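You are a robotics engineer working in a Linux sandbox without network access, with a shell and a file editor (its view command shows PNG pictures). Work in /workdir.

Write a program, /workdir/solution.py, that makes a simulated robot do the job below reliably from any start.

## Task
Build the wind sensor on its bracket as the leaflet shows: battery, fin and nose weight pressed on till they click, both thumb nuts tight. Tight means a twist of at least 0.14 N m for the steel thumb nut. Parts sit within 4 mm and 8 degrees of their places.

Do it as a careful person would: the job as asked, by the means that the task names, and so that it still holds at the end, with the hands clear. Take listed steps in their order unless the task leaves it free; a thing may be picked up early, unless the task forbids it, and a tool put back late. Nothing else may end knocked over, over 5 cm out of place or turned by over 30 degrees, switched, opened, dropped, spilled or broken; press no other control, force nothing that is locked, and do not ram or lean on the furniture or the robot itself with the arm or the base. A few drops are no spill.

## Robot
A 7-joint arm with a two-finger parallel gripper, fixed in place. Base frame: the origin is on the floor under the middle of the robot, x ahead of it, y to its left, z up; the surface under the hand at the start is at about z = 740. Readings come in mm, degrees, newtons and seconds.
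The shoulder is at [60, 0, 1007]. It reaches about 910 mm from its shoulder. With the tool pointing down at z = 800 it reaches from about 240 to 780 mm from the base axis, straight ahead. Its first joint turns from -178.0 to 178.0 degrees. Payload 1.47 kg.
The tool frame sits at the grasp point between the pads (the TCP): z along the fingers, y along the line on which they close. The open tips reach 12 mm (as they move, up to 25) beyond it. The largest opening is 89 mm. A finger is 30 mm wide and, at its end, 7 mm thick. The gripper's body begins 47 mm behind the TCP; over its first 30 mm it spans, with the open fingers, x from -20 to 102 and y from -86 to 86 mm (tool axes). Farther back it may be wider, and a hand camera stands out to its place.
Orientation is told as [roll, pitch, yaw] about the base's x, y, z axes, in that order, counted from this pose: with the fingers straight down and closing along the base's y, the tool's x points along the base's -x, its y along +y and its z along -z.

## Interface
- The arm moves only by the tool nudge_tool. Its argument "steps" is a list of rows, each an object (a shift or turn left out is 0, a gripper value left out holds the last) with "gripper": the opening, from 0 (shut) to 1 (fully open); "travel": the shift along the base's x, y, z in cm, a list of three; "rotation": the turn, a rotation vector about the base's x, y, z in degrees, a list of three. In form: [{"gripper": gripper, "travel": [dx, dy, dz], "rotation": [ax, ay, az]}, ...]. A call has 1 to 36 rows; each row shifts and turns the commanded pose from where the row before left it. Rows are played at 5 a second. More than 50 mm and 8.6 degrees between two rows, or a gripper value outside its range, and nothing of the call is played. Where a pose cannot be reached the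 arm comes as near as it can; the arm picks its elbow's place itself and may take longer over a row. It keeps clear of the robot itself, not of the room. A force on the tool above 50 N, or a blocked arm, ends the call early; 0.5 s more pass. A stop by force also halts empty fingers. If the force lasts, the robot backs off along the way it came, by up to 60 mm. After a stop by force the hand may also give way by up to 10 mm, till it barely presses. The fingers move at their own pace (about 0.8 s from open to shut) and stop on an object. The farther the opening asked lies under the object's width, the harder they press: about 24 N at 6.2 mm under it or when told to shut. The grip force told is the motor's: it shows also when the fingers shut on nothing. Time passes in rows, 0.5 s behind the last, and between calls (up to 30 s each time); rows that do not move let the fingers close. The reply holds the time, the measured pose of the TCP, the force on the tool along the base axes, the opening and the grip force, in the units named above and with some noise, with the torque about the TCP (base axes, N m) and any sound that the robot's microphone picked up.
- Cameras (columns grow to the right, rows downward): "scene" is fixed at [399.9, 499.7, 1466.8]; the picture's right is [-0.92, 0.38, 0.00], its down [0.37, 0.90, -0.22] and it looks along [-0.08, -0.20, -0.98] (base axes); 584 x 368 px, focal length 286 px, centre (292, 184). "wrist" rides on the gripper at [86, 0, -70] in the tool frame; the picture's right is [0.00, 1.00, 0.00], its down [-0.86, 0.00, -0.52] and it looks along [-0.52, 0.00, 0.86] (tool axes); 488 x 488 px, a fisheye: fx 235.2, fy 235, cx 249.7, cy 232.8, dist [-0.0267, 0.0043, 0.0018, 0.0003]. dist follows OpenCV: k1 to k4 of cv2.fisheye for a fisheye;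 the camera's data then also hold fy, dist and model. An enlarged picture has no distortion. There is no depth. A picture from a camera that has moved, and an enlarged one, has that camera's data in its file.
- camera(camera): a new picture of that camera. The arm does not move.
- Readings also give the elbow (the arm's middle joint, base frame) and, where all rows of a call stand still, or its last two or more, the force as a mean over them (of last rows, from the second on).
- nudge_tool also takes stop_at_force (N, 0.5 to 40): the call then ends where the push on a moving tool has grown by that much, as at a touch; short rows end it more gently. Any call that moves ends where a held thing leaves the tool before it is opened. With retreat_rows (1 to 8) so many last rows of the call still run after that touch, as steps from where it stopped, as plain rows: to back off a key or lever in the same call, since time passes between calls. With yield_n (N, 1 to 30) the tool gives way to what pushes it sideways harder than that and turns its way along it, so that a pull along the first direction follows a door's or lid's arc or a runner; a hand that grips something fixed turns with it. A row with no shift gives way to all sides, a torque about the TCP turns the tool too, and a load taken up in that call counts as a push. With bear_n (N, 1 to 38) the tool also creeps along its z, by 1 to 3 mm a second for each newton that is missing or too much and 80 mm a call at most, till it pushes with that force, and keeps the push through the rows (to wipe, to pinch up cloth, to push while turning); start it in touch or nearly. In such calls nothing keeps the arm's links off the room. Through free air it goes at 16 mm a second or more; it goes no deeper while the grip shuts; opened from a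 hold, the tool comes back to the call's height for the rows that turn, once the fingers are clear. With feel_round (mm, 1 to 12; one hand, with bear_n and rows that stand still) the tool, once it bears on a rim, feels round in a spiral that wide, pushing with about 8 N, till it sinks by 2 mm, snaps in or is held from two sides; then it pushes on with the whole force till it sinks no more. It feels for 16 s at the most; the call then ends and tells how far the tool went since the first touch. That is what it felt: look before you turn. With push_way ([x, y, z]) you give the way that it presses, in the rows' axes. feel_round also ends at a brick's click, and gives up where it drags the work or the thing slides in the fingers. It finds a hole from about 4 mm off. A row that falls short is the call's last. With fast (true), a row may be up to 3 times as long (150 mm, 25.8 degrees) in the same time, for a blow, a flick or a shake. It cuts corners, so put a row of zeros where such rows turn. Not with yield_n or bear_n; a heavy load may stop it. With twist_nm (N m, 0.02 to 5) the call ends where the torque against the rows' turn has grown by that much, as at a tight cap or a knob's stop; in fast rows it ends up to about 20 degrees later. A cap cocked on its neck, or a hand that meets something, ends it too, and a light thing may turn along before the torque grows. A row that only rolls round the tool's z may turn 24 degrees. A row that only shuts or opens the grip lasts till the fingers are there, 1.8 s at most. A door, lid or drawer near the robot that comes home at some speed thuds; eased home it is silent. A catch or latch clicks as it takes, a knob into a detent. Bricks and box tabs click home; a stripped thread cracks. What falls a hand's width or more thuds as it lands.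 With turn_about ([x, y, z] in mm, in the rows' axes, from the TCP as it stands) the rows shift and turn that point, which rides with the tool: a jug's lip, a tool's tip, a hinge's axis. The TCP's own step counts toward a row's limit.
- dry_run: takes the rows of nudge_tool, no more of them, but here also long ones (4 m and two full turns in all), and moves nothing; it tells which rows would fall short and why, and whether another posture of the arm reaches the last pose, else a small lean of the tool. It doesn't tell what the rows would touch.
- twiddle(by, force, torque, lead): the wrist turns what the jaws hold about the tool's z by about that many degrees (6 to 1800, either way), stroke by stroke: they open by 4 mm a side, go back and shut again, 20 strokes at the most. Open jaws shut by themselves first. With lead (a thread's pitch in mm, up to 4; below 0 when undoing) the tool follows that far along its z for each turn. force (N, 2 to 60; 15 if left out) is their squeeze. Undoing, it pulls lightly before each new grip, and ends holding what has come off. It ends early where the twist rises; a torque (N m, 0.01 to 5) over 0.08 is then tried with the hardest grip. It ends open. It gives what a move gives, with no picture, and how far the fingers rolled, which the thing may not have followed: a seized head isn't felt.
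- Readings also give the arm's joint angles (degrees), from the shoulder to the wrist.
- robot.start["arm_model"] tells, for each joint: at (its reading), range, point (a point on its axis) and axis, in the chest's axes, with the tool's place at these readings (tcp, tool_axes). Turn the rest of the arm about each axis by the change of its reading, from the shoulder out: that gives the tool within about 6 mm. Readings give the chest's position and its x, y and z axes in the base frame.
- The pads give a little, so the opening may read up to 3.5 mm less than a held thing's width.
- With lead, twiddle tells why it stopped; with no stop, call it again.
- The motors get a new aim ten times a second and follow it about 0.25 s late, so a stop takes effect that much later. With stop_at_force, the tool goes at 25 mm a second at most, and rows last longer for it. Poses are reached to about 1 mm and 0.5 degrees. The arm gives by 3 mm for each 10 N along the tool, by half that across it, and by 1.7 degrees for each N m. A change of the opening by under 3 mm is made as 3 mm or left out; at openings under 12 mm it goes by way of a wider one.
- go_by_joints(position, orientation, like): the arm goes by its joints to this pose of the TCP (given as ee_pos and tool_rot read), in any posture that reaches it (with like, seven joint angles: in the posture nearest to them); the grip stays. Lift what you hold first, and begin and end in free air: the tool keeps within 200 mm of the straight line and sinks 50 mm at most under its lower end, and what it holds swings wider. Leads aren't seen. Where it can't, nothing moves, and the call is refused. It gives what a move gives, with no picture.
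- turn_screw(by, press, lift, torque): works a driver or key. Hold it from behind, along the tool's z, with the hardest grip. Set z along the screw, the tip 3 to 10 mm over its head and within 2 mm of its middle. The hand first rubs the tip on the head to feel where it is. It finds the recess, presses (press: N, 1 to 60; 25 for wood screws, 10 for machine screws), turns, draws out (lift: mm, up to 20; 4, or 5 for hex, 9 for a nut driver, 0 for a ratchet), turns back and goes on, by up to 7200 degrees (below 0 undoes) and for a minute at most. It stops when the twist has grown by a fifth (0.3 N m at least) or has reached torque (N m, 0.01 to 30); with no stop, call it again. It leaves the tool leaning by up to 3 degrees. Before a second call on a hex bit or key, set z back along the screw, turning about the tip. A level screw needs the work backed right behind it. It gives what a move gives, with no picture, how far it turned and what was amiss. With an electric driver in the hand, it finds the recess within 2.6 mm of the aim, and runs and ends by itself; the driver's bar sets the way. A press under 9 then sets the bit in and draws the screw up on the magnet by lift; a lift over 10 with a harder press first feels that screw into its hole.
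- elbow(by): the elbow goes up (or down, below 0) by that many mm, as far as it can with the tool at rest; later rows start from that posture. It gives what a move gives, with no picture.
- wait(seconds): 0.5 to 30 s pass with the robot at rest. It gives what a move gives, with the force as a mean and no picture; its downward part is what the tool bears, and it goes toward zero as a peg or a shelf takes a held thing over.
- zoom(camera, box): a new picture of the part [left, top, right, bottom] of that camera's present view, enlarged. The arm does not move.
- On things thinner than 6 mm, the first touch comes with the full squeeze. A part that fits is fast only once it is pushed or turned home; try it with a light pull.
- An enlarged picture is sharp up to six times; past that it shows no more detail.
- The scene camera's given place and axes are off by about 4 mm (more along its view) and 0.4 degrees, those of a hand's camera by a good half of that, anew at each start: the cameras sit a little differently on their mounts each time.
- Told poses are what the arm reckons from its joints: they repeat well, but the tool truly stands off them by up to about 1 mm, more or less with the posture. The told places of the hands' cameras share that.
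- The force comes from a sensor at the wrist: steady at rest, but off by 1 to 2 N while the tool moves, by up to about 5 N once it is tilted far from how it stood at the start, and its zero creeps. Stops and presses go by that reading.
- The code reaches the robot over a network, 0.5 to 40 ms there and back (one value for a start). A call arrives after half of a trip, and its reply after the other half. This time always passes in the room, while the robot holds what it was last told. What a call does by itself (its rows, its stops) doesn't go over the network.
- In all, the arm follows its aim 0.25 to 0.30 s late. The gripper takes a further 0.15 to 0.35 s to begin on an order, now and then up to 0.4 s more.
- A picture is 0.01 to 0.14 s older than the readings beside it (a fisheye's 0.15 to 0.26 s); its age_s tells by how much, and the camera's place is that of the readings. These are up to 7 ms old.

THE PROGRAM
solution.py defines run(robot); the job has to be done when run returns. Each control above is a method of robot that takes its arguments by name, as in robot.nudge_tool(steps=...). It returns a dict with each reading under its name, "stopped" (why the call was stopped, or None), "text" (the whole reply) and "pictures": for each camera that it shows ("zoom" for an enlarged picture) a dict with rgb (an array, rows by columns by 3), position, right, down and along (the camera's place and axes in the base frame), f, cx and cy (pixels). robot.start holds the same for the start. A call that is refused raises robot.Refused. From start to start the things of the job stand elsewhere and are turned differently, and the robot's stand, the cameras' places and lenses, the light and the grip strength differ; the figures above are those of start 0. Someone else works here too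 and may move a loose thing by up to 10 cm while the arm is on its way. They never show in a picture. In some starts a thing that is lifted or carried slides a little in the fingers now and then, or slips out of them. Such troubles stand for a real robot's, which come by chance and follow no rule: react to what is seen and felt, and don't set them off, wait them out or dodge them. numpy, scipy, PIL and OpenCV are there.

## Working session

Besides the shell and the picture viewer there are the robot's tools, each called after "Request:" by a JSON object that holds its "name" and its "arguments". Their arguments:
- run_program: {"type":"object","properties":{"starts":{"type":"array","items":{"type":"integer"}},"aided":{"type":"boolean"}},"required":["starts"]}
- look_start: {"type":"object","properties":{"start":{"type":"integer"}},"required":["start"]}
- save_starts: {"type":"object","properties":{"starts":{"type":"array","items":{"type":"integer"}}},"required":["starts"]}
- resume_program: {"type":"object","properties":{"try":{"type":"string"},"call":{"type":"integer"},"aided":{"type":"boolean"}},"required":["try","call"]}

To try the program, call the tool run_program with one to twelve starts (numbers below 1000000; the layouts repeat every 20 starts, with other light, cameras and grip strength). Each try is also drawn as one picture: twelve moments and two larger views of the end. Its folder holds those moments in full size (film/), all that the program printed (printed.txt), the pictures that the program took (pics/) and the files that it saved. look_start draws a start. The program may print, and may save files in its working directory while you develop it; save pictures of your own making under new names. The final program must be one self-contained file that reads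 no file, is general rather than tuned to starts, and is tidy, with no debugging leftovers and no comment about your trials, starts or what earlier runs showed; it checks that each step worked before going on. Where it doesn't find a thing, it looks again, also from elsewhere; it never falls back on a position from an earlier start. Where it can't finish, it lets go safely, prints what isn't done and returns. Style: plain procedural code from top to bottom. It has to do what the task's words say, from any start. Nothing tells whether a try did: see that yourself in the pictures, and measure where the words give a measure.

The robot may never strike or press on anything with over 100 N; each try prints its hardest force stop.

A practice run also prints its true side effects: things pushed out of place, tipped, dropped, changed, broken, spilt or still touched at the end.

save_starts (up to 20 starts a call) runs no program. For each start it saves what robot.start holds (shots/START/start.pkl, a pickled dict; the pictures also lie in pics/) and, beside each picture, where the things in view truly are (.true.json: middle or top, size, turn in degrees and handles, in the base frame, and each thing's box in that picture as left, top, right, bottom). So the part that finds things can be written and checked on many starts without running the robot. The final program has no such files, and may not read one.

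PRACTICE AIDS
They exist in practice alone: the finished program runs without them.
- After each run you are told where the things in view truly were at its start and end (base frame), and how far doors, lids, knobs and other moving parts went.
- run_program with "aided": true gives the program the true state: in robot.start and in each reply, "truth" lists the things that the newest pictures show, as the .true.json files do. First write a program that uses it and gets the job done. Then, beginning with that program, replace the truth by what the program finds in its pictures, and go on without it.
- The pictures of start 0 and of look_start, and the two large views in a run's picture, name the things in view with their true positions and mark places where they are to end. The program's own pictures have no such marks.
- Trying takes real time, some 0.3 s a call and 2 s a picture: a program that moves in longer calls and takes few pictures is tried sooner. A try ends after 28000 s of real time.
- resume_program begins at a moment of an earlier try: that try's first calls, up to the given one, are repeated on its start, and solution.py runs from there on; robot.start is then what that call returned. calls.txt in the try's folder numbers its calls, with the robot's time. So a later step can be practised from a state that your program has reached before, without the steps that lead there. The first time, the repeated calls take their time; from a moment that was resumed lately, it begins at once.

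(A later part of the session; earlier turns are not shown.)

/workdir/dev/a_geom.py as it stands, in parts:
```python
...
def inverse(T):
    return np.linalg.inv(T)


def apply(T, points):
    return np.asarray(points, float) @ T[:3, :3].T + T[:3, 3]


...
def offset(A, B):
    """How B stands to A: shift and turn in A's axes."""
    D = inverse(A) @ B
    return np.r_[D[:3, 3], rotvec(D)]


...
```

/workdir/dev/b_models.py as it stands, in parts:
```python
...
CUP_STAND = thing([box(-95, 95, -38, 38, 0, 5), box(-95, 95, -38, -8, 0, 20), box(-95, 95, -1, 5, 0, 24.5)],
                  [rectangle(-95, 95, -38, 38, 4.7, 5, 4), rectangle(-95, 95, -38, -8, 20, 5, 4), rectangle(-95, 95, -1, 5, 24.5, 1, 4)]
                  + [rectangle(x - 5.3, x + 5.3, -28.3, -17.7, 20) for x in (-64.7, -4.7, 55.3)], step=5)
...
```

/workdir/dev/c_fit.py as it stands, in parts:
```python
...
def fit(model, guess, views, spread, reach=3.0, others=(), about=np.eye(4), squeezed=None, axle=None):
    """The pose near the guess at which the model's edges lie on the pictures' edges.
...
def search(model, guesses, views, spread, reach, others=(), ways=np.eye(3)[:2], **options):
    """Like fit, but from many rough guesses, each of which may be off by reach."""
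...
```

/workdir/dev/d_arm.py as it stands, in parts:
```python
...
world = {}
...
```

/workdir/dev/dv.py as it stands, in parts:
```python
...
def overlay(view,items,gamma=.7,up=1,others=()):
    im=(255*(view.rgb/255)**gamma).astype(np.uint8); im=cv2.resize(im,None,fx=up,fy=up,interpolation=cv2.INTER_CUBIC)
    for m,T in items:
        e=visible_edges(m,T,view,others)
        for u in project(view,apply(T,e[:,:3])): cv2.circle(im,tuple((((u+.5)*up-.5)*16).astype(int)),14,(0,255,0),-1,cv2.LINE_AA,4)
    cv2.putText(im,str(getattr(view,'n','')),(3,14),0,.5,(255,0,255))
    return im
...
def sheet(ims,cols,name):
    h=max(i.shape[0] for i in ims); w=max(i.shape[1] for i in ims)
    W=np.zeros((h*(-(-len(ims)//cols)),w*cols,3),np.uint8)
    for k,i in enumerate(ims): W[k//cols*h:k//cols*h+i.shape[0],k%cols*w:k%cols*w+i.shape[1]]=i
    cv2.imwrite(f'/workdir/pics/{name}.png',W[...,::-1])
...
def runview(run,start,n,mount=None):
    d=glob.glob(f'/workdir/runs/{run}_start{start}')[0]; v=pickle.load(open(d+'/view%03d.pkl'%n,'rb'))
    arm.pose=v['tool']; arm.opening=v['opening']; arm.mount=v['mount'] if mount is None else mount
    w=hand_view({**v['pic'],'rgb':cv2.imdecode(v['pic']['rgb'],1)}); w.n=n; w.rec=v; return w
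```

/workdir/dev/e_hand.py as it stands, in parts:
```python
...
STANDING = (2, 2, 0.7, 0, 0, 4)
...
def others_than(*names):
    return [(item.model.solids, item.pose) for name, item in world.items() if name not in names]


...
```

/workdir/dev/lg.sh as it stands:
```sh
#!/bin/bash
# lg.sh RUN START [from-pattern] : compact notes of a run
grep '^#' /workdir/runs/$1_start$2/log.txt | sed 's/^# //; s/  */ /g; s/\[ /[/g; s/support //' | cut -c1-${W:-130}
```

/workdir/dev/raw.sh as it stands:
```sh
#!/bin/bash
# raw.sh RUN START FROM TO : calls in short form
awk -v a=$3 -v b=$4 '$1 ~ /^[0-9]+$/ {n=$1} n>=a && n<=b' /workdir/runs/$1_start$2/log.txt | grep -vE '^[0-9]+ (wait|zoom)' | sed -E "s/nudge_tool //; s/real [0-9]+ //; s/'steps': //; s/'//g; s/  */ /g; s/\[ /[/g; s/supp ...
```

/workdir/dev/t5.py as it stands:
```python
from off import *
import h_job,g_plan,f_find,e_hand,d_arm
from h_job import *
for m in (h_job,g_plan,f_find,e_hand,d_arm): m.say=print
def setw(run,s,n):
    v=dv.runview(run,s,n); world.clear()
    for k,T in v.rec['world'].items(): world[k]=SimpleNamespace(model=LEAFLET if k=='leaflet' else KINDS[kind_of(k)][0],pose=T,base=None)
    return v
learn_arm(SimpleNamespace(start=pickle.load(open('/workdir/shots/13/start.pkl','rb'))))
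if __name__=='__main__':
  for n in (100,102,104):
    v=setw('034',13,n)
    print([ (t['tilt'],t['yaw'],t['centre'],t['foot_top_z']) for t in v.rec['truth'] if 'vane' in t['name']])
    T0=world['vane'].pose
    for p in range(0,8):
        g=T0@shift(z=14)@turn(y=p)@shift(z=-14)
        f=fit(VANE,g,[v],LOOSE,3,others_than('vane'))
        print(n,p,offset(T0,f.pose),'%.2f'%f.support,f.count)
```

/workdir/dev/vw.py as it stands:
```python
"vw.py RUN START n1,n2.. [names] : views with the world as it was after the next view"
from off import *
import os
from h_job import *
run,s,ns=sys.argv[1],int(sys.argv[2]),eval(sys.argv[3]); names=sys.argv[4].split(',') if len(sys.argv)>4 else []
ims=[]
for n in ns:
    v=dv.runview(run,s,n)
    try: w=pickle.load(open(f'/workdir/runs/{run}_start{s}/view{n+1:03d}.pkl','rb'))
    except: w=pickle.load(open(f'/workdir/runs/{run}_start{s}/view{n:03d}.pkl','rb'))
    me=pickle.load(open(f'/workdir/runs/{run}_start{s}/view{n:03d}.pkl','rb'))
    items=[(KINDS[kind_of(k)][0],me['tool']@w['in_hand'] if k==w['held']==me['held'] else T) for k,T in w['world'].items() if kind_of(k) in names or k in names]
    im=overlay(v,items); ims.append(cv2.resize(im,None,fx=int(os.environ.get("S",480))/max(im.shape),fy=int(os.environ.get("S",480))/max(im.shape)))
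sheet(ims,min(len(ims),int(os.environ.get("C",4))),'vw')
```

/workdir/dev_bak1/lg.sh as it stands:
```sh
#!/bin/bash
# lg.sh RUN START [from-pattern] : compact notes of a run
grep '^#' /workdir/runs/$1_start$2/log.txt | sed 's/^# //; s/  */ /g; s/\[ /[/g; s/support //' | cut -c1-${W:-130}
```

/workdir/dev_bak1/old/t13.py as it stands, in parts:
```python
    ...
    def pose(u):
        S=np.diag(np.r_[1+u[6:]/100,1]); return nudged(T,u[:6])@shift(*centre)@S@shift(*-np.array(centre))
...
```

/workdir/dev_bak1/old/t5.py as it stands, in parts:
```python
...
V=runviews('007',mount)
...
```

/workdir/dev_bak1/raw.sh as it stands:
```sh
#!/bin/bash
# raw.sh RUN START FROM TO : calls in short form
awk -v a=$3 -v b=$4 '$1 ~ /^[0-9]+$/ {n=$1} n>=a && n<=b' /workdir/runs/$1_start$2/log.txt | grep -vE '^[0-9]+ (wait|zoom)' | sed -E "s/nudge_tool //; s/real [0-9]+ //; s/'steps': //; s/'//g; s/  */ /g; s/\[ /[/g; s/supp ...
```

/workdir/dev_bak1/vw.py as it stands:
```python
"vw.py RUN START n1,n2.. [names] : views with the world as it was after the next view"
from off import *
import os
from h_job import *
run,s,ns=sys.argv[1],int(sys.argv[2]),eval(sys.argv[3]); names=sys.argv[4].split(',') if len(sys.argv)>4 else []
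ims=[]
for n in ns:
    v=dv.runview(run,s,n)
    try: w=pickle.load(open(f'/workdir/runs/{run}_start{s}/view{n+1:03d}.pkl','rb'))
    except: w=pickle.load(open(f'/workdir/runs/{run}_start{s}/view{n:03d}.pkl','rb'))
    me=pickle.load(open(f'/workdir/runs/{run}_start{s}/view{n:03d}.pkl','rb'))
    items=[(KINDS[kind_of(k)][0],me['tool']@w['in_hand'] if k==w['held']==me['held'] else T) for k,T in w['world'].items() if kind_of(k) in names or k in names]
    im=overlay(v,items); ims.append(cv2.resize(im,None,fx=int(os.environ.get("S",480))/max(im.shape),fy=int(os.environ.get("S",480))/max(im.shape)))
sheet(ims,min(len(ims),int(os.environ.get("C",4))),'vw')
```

```bash
cd /workdir/dev; n=$(grep -n 'grip shut on nothing' ../runs/037_start9/log.txt | head -1 | cut -d: -f2 | cut -d' ' -f1); W=420 ./raw.sh 037 9 $((n-4)) $((n+24)) | grep -v go_by; grep -h twiddle ../runs/037_start*/log.txt | grep '^#' | cut -c1-110 | head -60
```

```text
# measure nut 2 125 [-0.01 0. -0.01 0. -0. 0. ] 1.00 124
456 {(1,[-0.04,-0.01,-2.29],[-0.0,-0.0,-0.0])} [718.1,83.7,913.2] [-0.1,8.5,-164.9] [0.5,-0.1,0.0] [-0.01,0.07,0.0] 27.1 27.9 [6.7,34.4,0.2,80.3,1.5,56.9,-9.0]  
457 {(9,[-0.0,0.0,-8.5],[0.0,0.0,-0.0]),stop_at_force: 3} [718.4,83.9,908.3] [-0.1,8.5,-164.9] [0.6,0.0,0.3] [-0.02,0.11,0.0] 27.1 27.9 [6.7,34.7,0.3,80.8,1.5,56.2,-9.0] {stopped: stopped in row 7: the force on the tool changed by as much as was aske} 
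# felt [0.3 -0.16 6.31 -0.04 -0.07 0.12] [0.1 -0.2 0.4]
458 twiddle {by: 1800,force: 15,torque: 0.22,lead: 1} [718.3,83.9,907.9] [0.2,-8.7,14.6] [0.4,-0.1,0.2] [-0.01,0.06,0.0] 41.5 0.1 [26.9,37.6,-27.8,80.5,21.4,58.2,160.6] {mean force: [0.57,-0.13,0.24],fingers rolled: 1080.0,strokes: 7} 
# twiddle None 1080.0 167.89999999999998 [-0.01,0.06,0.0]
459 twiddle {by: 1800,force: 15,torque: 0.22,lead: 1} [716.3,84.6,914.3] [3.2,7.8,-143.9] [0.1,-0.3,0.5] [-0.01,0.07,0.0] 0.0 22.0 [1.2,34.2,7.9,80.8,-4.2,56.9,-26.4] {mean force: [0.19,0.63,1.65],fingers rolled: 387.0,strokes: 4,stopped: the grip shut on nothing} 
# twiddle the grip shut on nothing 387.0 174.29999999999995 [-0.01,0.07,0.0]
460 {(1,[0.0,0.0,0.0],[0.0,0.0,0.0])} [716.2,84.9,913.9] [3.2,7.8,-143.9] [0.5,0.1,0.2] [-0.04,0.07,-0.01] 37.9 0.1 [1.2,34.2,7.9,80.9,-4.2,56.9,-26.4] {mean force: [0.47,-0.11,0.32]} 
461 {(5,[-5.7,-1.39,39.57],[0.0,-0.0,0.0]),stop_at_force: 15} [710.7,83.5,954.0] [3.2,7.8,-143.9] [0.3,0.1,-0.1] [-0.03,0.04,-0.01] 37.9 0.1 [1.0,31.3,8.2,78.7,-3.8,61.8,-26.6]  
# measure nut 2 126 [0.24 0.07 2.1 0.12 0.21 -0. ] 0.99 135
# sits nut 2 [0.06 0.24 2.1 ] 0.2384257311760756
# TROUBLE the nut 2 doesnt seem to sit right
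# measure bracket 127 [-0. -0.08 0.03 0. 0. 0. ] 0.95 115
# measure bracket 129 [-0.13 0.19 -0.01 0. 0. 0. ] 0.85 115
# review nut 2 128 [-0.06 -0.23 1.93 0.3 0.34 -0. ] 0.991281
# sits nut 2 [0.17 -0.16 1.93] 0.4479634606392007
472 {(1,[0.0,0.0,0.0],[0.0,0.0,0.0])} [716.6,106.2,966.5] [0.0,0.0,102.1] [0.6,0.1,-0.3] [-0.03,0.09,-0.02] 40.8 0.0 [9.9,43.4,-1.3,54.6,0.9,82.0,86.6] {mean force: [0.53,0.02,-0.29]} 
# measure nut 2 131 [0.14 -0.05 -0.08 0.05 0. -0. ] 1.00 136
476 {(1,[-0.06,-0.01,-12.12],[0.04,0.04,0.0])} [722.0,84.6,931.4] [-0.1,-0.2,-179.8] [0.5,0.0,0.3] [-0.02,0.08,-0.02] 40.8 0.0 [7.0,43.9,0.5,59.3,-0.2,77.0,7.1]  
477 {(8,[-0.31,0.1,-28.25],[0.0,0.0,-0.0]),stop_at_force: 6} [721.6,84.4,902.5] [-0.1,-0.3,-179.8] [0.5,0.3,-0.1] [-0.06,0.06,0.0] 40.8 0.0 [6.9,44.4,0.5,63.3,-0.2,72.7,7.1]  
478 {(1,[0.0,0.0,0.0],[0.0,0.0,0.0])} [721.5,84.6,902.5] [-0.2,-0.3,-179.8] [0.4,1.0,0.0] [-0.05,0.06,-0.01] 28.1 28.2 [6.9,44.4,0.5,63.3,-0.1,72.7,7.1] {mean force: [0.37,0.5,-0.08]} 
479 {(9,[-0.0,-0.0,8.0],[0.0,-0.0,0.0]),stop_at_force: 6} [721.5,84.7,902.5] [-0.1,-0.3,-179.8] [-0.4,0.3,-0.2] [-0.04,0.07,0.0] 28.1 28.1 [6.9,44.4,0.5,63.3,-0.2,72.7,7.1] {stopped: stopped in row 6: the force on the tool changed by as much as was aske} 
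480 {(1,[-0.03,-0.04,0.09],[0.14,0.12,-0.1])} [721.5,84.7,902.5] [-0.1,-0.3,-179.8] [-0.2,0.3,-0.1] [-0.04,0.06,0.0] 28.1 27.9 [6.9,44.4,0.5,63.3,-0.2,72.7,7.1]  
481 twiddle {by: 1800,force: 15,torque: 0.22,lead: 1} [721.3,84.5,900.2] [0.1,-0.4,80.8] [0.5,0.0,-0.3] [-0.01,0.06,-0.01] 42.4 0.0 [16.1,44.9,-15.0,64.2,11.5,72.3,101.0] {mean force: [0.52,-0.06,-0.17],fingers rolled: 661.0,strokes: 6,stopped: the twist at the wrist rose to the torque asked for} 
# twiddle the twist at the wrist rose to the torque asked for 661.0 160.20000000000005 [-0.01,0.06,-0.01]
482 {(1,[0.0,0.0,0.0],[0.0,0.0,0.0])} [721.3,84.5,900.2] [0.1,-0.4,80.8] [0.4,-0.1,-0.2] [0.0,0.05,-0.01] 52.4 0.0 [16.1,44.9,-15.0,64.2,11.5,72.3,101.0] {mean force: [0.49,-0.06,-0.21]} 
483 {(5,[0.02,-0.29,40.0],[-0.0,0.0,0.0]),stop_at_force: 15} [721.4,83.5,940.0] [0.1,-0.4,80.8] [0.7,-0.2,-0.4] [0.01,0.1,-0.01] 52.4 0.0 [15.4,44.3,-15.2,58.6,11.2,78.4,101.4]  
# twiddle None 1120.0 128.70000000000005 [-0.1, -0.05, -0.01]
# twiddle None 890.0 127.0 [-0.09, -0.07, -0.01]
# twiddle the twist at the wrist rose to the torque asked for 133.0 126.20000000000005 [-0.1, -0.07, -0.01]
# twiddle None 1050.0 165.29999999999995 [-0.04, 0.0, -0.01]
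# twiddle None 900.0 163.0 [-0.05, 0.07, -0.01]
# twiddle the twist at the wrist rose to the torque asked for 207.0 162.39999999999998 [-0.1, -0.01, -0.01]
# twiddle None 1040.0 129.20000000000005 [-0.08, -0.07, -0.03]
# twiddle None 890.0 127.0 [-0.11, -0.06, -0.03]
# twiddle the twist at the wrist rose to the torque asked for 217.0 126.5 [-0.05, -0.02, -0.02]
# twiddle None 1050.0 164.5 [-0.09, 0.02, -0.03]
# twiddle None 900.0 162.20000000000005 [-0.07, 0.02, -0.02]
# twiddle the twist at the wrist rose to the torque asked for 197.0 162.29999999999995 [-0.03, -0.02, -0.02]
# twiddle None 980.0 131.29999999999995 [0.04, 0.05, 0.0]
# twiddle None 930.0 128.60000000000002 [-0.02, 0.04, 0.0]
# twiddle the twist at the wrist rose to the torque asked for 246.0 128.10000000000002 [-0.01, 0.06, 0.0]
# twiddle None 1010.0 164.0 [-0.02, 0.04, 0.01]
# twiddle None 900.0 161.5 [-0.01, 0.06, 0.02]
# twiddle the twist at the wrist rose to the torque asked for 232.0 160.29999999999995 [-0.03, 0.05, 0.02]
# twiddle None 1040.0 131.20000000000005 [-0.09, -0.02, -0.02]
# twiddle None 890.0 130.60000000000002 [-0.11, -0.04, -0.02]
# twiddle the twist at the wrist rose to the torque asked for 206.0 130.10000000000002 [-0.08, -0.03, -0.03]
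# twiddle None 990.0 166.79999999999995 [-0.07, 0.03, -0.02]
# twiddle None 900.0 164.79999999999995 [-0.12, 0.1, -0.01]
# twiddle the twist at the wrist rose to the torque asked for 257.0 164.29999999999995 [-0.11, 0.04, -0.01]
# twiddle None 1030.0 128.70000000000005 [-0.04, 0.21, -0.01]
# twiddle None 900.0 125.70000000000005 [-0.01, 0.21, -0.01]
# twiddle the twist at the wrist rose to the torque asked for 208.0 125.20000000000005 [-0.01, 0.22, 0.0]
# twiddle None 1010.0 163.5 [0.08, 0.24, 0.0]
# twiddle None 900.0 160.20000000000005 [-0.01, 0.22, 0.0]
# twiddle the twist at the wrist rose to the torque asked for 259.0 159.70000000000005 [0.01, 0.21, 0.01]
# twiddle None 1130.0 129.20000000000005 [0.07, 0.06, 0.03]
# twiddle None 880.0 127.0 [0.05, 0.01, 0.04]
# twiddle the twist at the wrist rose to the torque asked for 133.0 126.60000000000002 [0.05, 0.01, 0.02]
# twiddle None 1010.0 165.20000000000005 [-0.03, 0.01, 0.03]
# twiddle None 900.0 162.10000000000002 [-0.01, 0.03, 0.02]
# twiddle the twist at the wrist rose to the torque asked for 233.0 161.79999999999995 [-0.03, -0.03, 0.02]
# twiddle None 1050.0 130.29999999999995 [-0.01, 0.03, 0.02]
# twiddle None 900.0 128.20000000000005 [-0.03, 0.02, 0.0]
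# twiddle the twist at the wrist rose to the torque asked for 183.0 128.10000000000002 [0.03, 0.02, 0.01]
# twiddle None 990.0 165.29999999999995 [-0.01, 0.07, 0.01]
# twiddle None 900.0 163.10000000000002 [-0.06, 0.06, 0.01]
# twiddle the twist at the wrist rose to the torque asked for 269.0 162.60000000000002 [0.0, 0.01, 0.01]
# twiddle None 1060.0 130.39999999999998 [-0.06, 0.03, -0.01]
# twiddle None 880.0 127.70000000000005 [-0.03, 0.03, -0.01]
# twiddle the twist at the wrist rose to the torque asked for 207.0 127.70000000000005 [-0.04, 0.05, -0.01]
# twiddle None 1080.0 167.89999999999998 [-0.01, 0.06, 0.0]
# twiddle the grip shut on nothing 387.0 174.29999999999995 [-0.01, 0.07, 0.0]
# twiddle the twist at the wrist rose to the torque asked for 661.0 160.20000000000005 [-0.01, 0.06, -0.01]
```

```bash
cd /workdir/dev; n=$(grep -n -B3 'fingers missed' ../runs/037_start8/log.txt | head -1 | cut -d- -f2 | cut -d' ' -f1); W=250 ./raw.sh 037 8 $((n-7)) $((n+6)); S=500 C=3 python3 vw.py 037 8 '[34,35,38]' 'cup,cup stand'
```

```text
66 {(1,[0.0,0.0,0.0],[0.0,0.0,0.0])} [488.1,261.1,818.4] [0.7,10.8,180.0] [0.0,0.0,0.3] [0.01,0.01,-0.01] 53.5 0.0 [32.9,14.2,-0.1,128.9,-13.3,28.9,44.1] {mean force: [0.03,0.04,0.46]} 
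67 go_by_joints {position: [448.61,571.09,930.77],orientation: [-13.79,-1.82,-131.81],} [448.0,571.4,930.9] [-13.7,-1.7,-131.6] [0.4,0.4,0.0] [-0.05,0.04,0.01] 53.5 0.0 [50.6,53.7,1.1,43.5,13.0,83.9,1.6]  
68 {(5,[-0.14,-0.05,-110.02],[-0.01,0.02,0.01])} [448.9,571.1,821.6] [-13.8,-1.7,-131.8] [0.3,0.2,0.0] [-0.02,0.04,0.01] 53.5 0.1 [50.5,55.8,1.8,57.5,13.4,68.1,-1.7]  
# measure cup 3 34 [-0.14 -0.59 0.97 0.53 -0.49 -0.81] 0.99 360
71 {(1,[-1.45,0.39,-10.83],[-0.21,0.87,0.62])} [447.4,571.5,811.1] [-14.1,-2.4,-131.0] [0.2,0.3,0.4] [-0.04,0.02,0.01] 53.5 0.1 [50.4,57.5,2.1,56.2,13.3,68.7,-2.3]  
72 {(8,[-6.08,3.62,-27.39],[0.0,0.0,-0.0]),stop_at_force: 6} [441.7,575.1,784.8] [-14.0,-2.5,-131.0] [0.5,0.4,0.9] [-0.06,0.02,0.03] 53.5 0.5 [50.9,59.3,2.3,57.3,13.3,65.7,-2.3] {stopped: stopped in row 8: the force on the tool changed by as much as 
73 {(1,[0.0,0.0,0.0],[0.0,0.0,0.0])} [441.6,574.7,785.2] [-14.5,-2.5,-131.1] [0.9,0.2,1.7] [-0.05,0.05,0.02] 2.4 24.7 [50.6,59.1,2.6,57.6,13.6,65.7,-2.6] {mean force: [0.73,0.46,1.76]} 
74 {(1,[0.0,0.0,0.0],[0.0,0.0,0.0])} [441.2,575.4,784.5] [-14.5,-2.6,-131.0] [0.1,0.8,-0.8] [-0.09,0.03,0.03] 49.9 0.2 [50.6,59.4,2.6,57.1,13.6,65.9,-2.5] {mean force: [0.32,0.42,0.02]} 
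75 {(6,[8.47,-5.12,38.76],[-0.0,0.0,0.0]),stop_at_force: 15} [449.3,569.6,823.7] [-14.5,-2.6,-131.0] [0.1,0.6,-0.4] [-0.07,0.02,0.02] 49.9 0.1 [49.7,56.9,2.7,55.2,13.1,70.5,-2.2]  
# TROUBLE the fingers missed the cup 3
# aside cup 3 10.632567943832086 6.8 [0. 0. 0.] [107.32 555.25 748.61] 89.99999999999999
76 {(1,[0.0,0.0,0.0],[0.0,0.0,0.0])} [449.3,569.7,823.6] [-14.5,-2.6,-131.0] [0.2,0.7,-0.5] [-0.08,0.03,0.02] 52.8 0.1 [49.7,56.9,2.6,55.1,13.2,70.5,-2.2] {mean force: [0.06,0.69,-0.47]} 
77 {(1,[-4.22,-4.58,-1.78],[4.41,-3.68,-1.61])} [445.2,564.5,821.7] [-14.6,3.2,-132.8] [0.0,0.9,0.2] [-0.13,-0.01,0.02] 52.8 0.0 [49.8,48.3,2.8,72.0,14.7,56.4,-3.8]  
# measure cup 3 35 [8.08 1.12 1.92 -0.98 10.15 0.29] 0.30 323
# TROUBLE the cup 3 is no longer where it was
```

View /workdir/pics/vw.png

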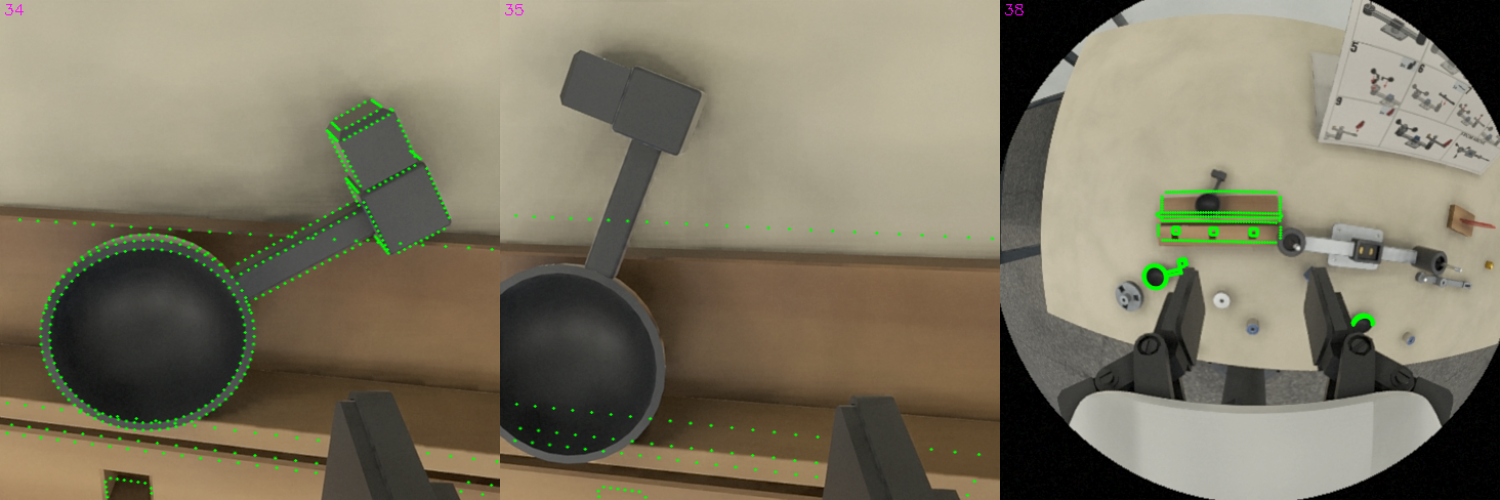

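```bash
cd /workdir/dev; S=450 C=4 python3 vw.py 037 6 '[83,85,86]' 'hub,cup'; cp ../pics/vw.png ../pics/a.png;  S=450 C=4 python3 vw.py 037 7 '[89]' 'hub,cup'; python3 - <<'E'
from t5 import *
a=cv2.imread('/workdir/pics/a.png')[...,::-1]; b=cv2.imread('/workdir/pics/vw.png')[...,::-1]
ims=[a[:,i*450:i*450+450] for i in range(3)]+[b]
for run,s,n in (('037',8,34),('037',8,17),('037',9,17),('037',9,33)):
    try: v=setw(run,s,n+1); v=dv.runview(run,s,n)
    except Exception as e: print(e); continue
    f=fit(CUP_STAND,world['cup stand'].pose,[v],STANDING,3,others_than('cup stand')); print(n,offset(world['cup stand'].pose,f.pose),f.support,f.count)
    im=overlay(v,[(CUP_STAND,f.pose)]); ims.append(cv2.resize(im,(450,450)))
sheet(ims,4,'vw')
E
./lg.sh 037 8 | grep 'cup stand'; ./lg.sh 037 9 | grep -E 'cup stand|aside cup' -A1
```

```text
34 [-0.2   1.43 -0.32  0.    0.   -0.03] 0.5005736 85
17 [-0.  0.  0.  0.  0.  0.] 0.0 0
17 [-0.  0.  0.  0.  0. -0.] 0.0 0
33 [-0.  0.  0.  0.  0. -0.] 0.0 0
pick_out cup stand 16 1 0.87 0.70 356 47 [418.74 560.5 739.94] [0. 0. 1.]
pick_out cup stand 16 1 0.86 0.79 384 56 [363.93 431.15 739.88] [0. 0. 1.]
pick_out fin stand 17 1 0.81 0.87 120 15 [924.6 134.11 740.18] [0. 0. 1.]
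--
aside cup 3 10.442926953093068 6.5 [0. 0. 0.] [190.32 459.58 748.61] 89.99999999999999
measure cup 3 90 [3.83 -0.3 0.47 0.97 -0.83 -0.39] 0.97 318
```

View /workdir/pics/vw.png

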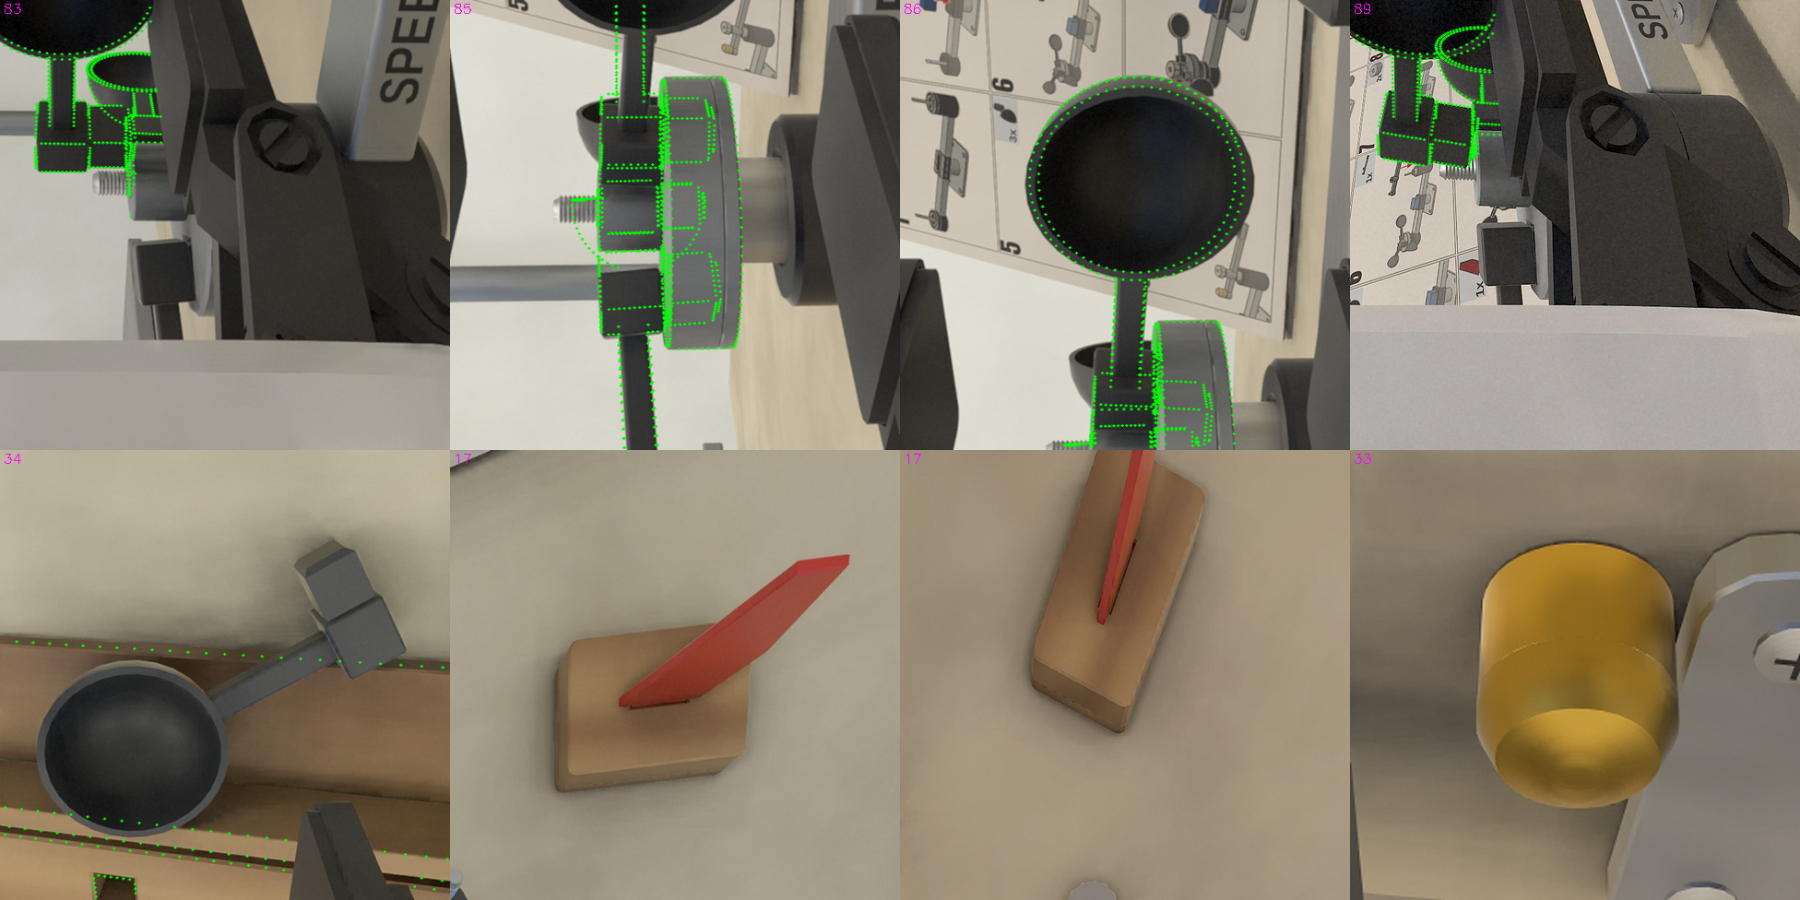

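```bash
cd /workdir/dev; cat > t10.py <<'E'
from t5 import *
import re
L=[]
for f in sorted(glob.glob('/workdir/runs/03[147]_start*/log.txt')+glob.glob('/workdir/runs/029_start*/log.txt')):
    run,s=re.search(r'(\d+)_start(\d+)',f).groups()
    for l in open(f):
        m=re.match(r'# pick_out cup stand (\d+) 1 \S+ (\S+) (\d+)',l)
        if m and float(m.group(2))>.6: L.append((run,int(s),int(m.group(1)))); break
print(L); ims=[]; V=[]
for run,s,n in L:
    setw(run,s,n+1); v=dv.runview(run,s,n); T=world['cup stand'].pose; V.append((v,T))
    print(run,s,apply(inverse(T),v.pose[:3,3]))
pickle.dump(V,open('/tmp/stand.pkl','wb'))
for v,T in V[:1]+V[4:12]:
    ims.append(cv2.resize(overlay(v,[(CUP_STAND,T)]),(600,600)))
sheet(ims[:6],3,'vw')
E
python3 t10.py
```

```text
[('031', 10, 16), ('031', 3, 16), ('031', 4, 20), ('031', 5, 16), ('034', 10, 16), ('034', 13, 16), ('034', 3, 16), ('034', 5, 16), ('037', 10, 16), ('037', 11, 16), ('037', 12, 35), ('037', 14, 16), ('037', 6, 16), ('037', 7, 16), ('037', 8, 16), ('037', 9, 16)]
031 10 [288.35 -96.37 438.38]
031 3 [299.24 -85.93 439.88]
031 4 [350.11  68.96 444.2 ]
031 5 [309.78 -73.05 440.07]
034 10 [264.64 -87.51 438.9 ]
034 13 [276.82 -41.94 439.72]
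034 3 [273.7  -79.89 440.22]
034 5 [284.62 -68.3  439.97]
037 10 [ 326.17 -112.83  439.05]
037 11 [371.52  33.35 434.32]
037 12 [264.68 -40.15 442.49]
037 14 [356.54 -71.75 442.85]
037 6 [378.01  -5.24 439.64]
037 7 [358.27 -28.51 440.23]
037 8 [ 247.27 -135.59  436.15]
037 9 [392.15 -46.58 443.05]
```

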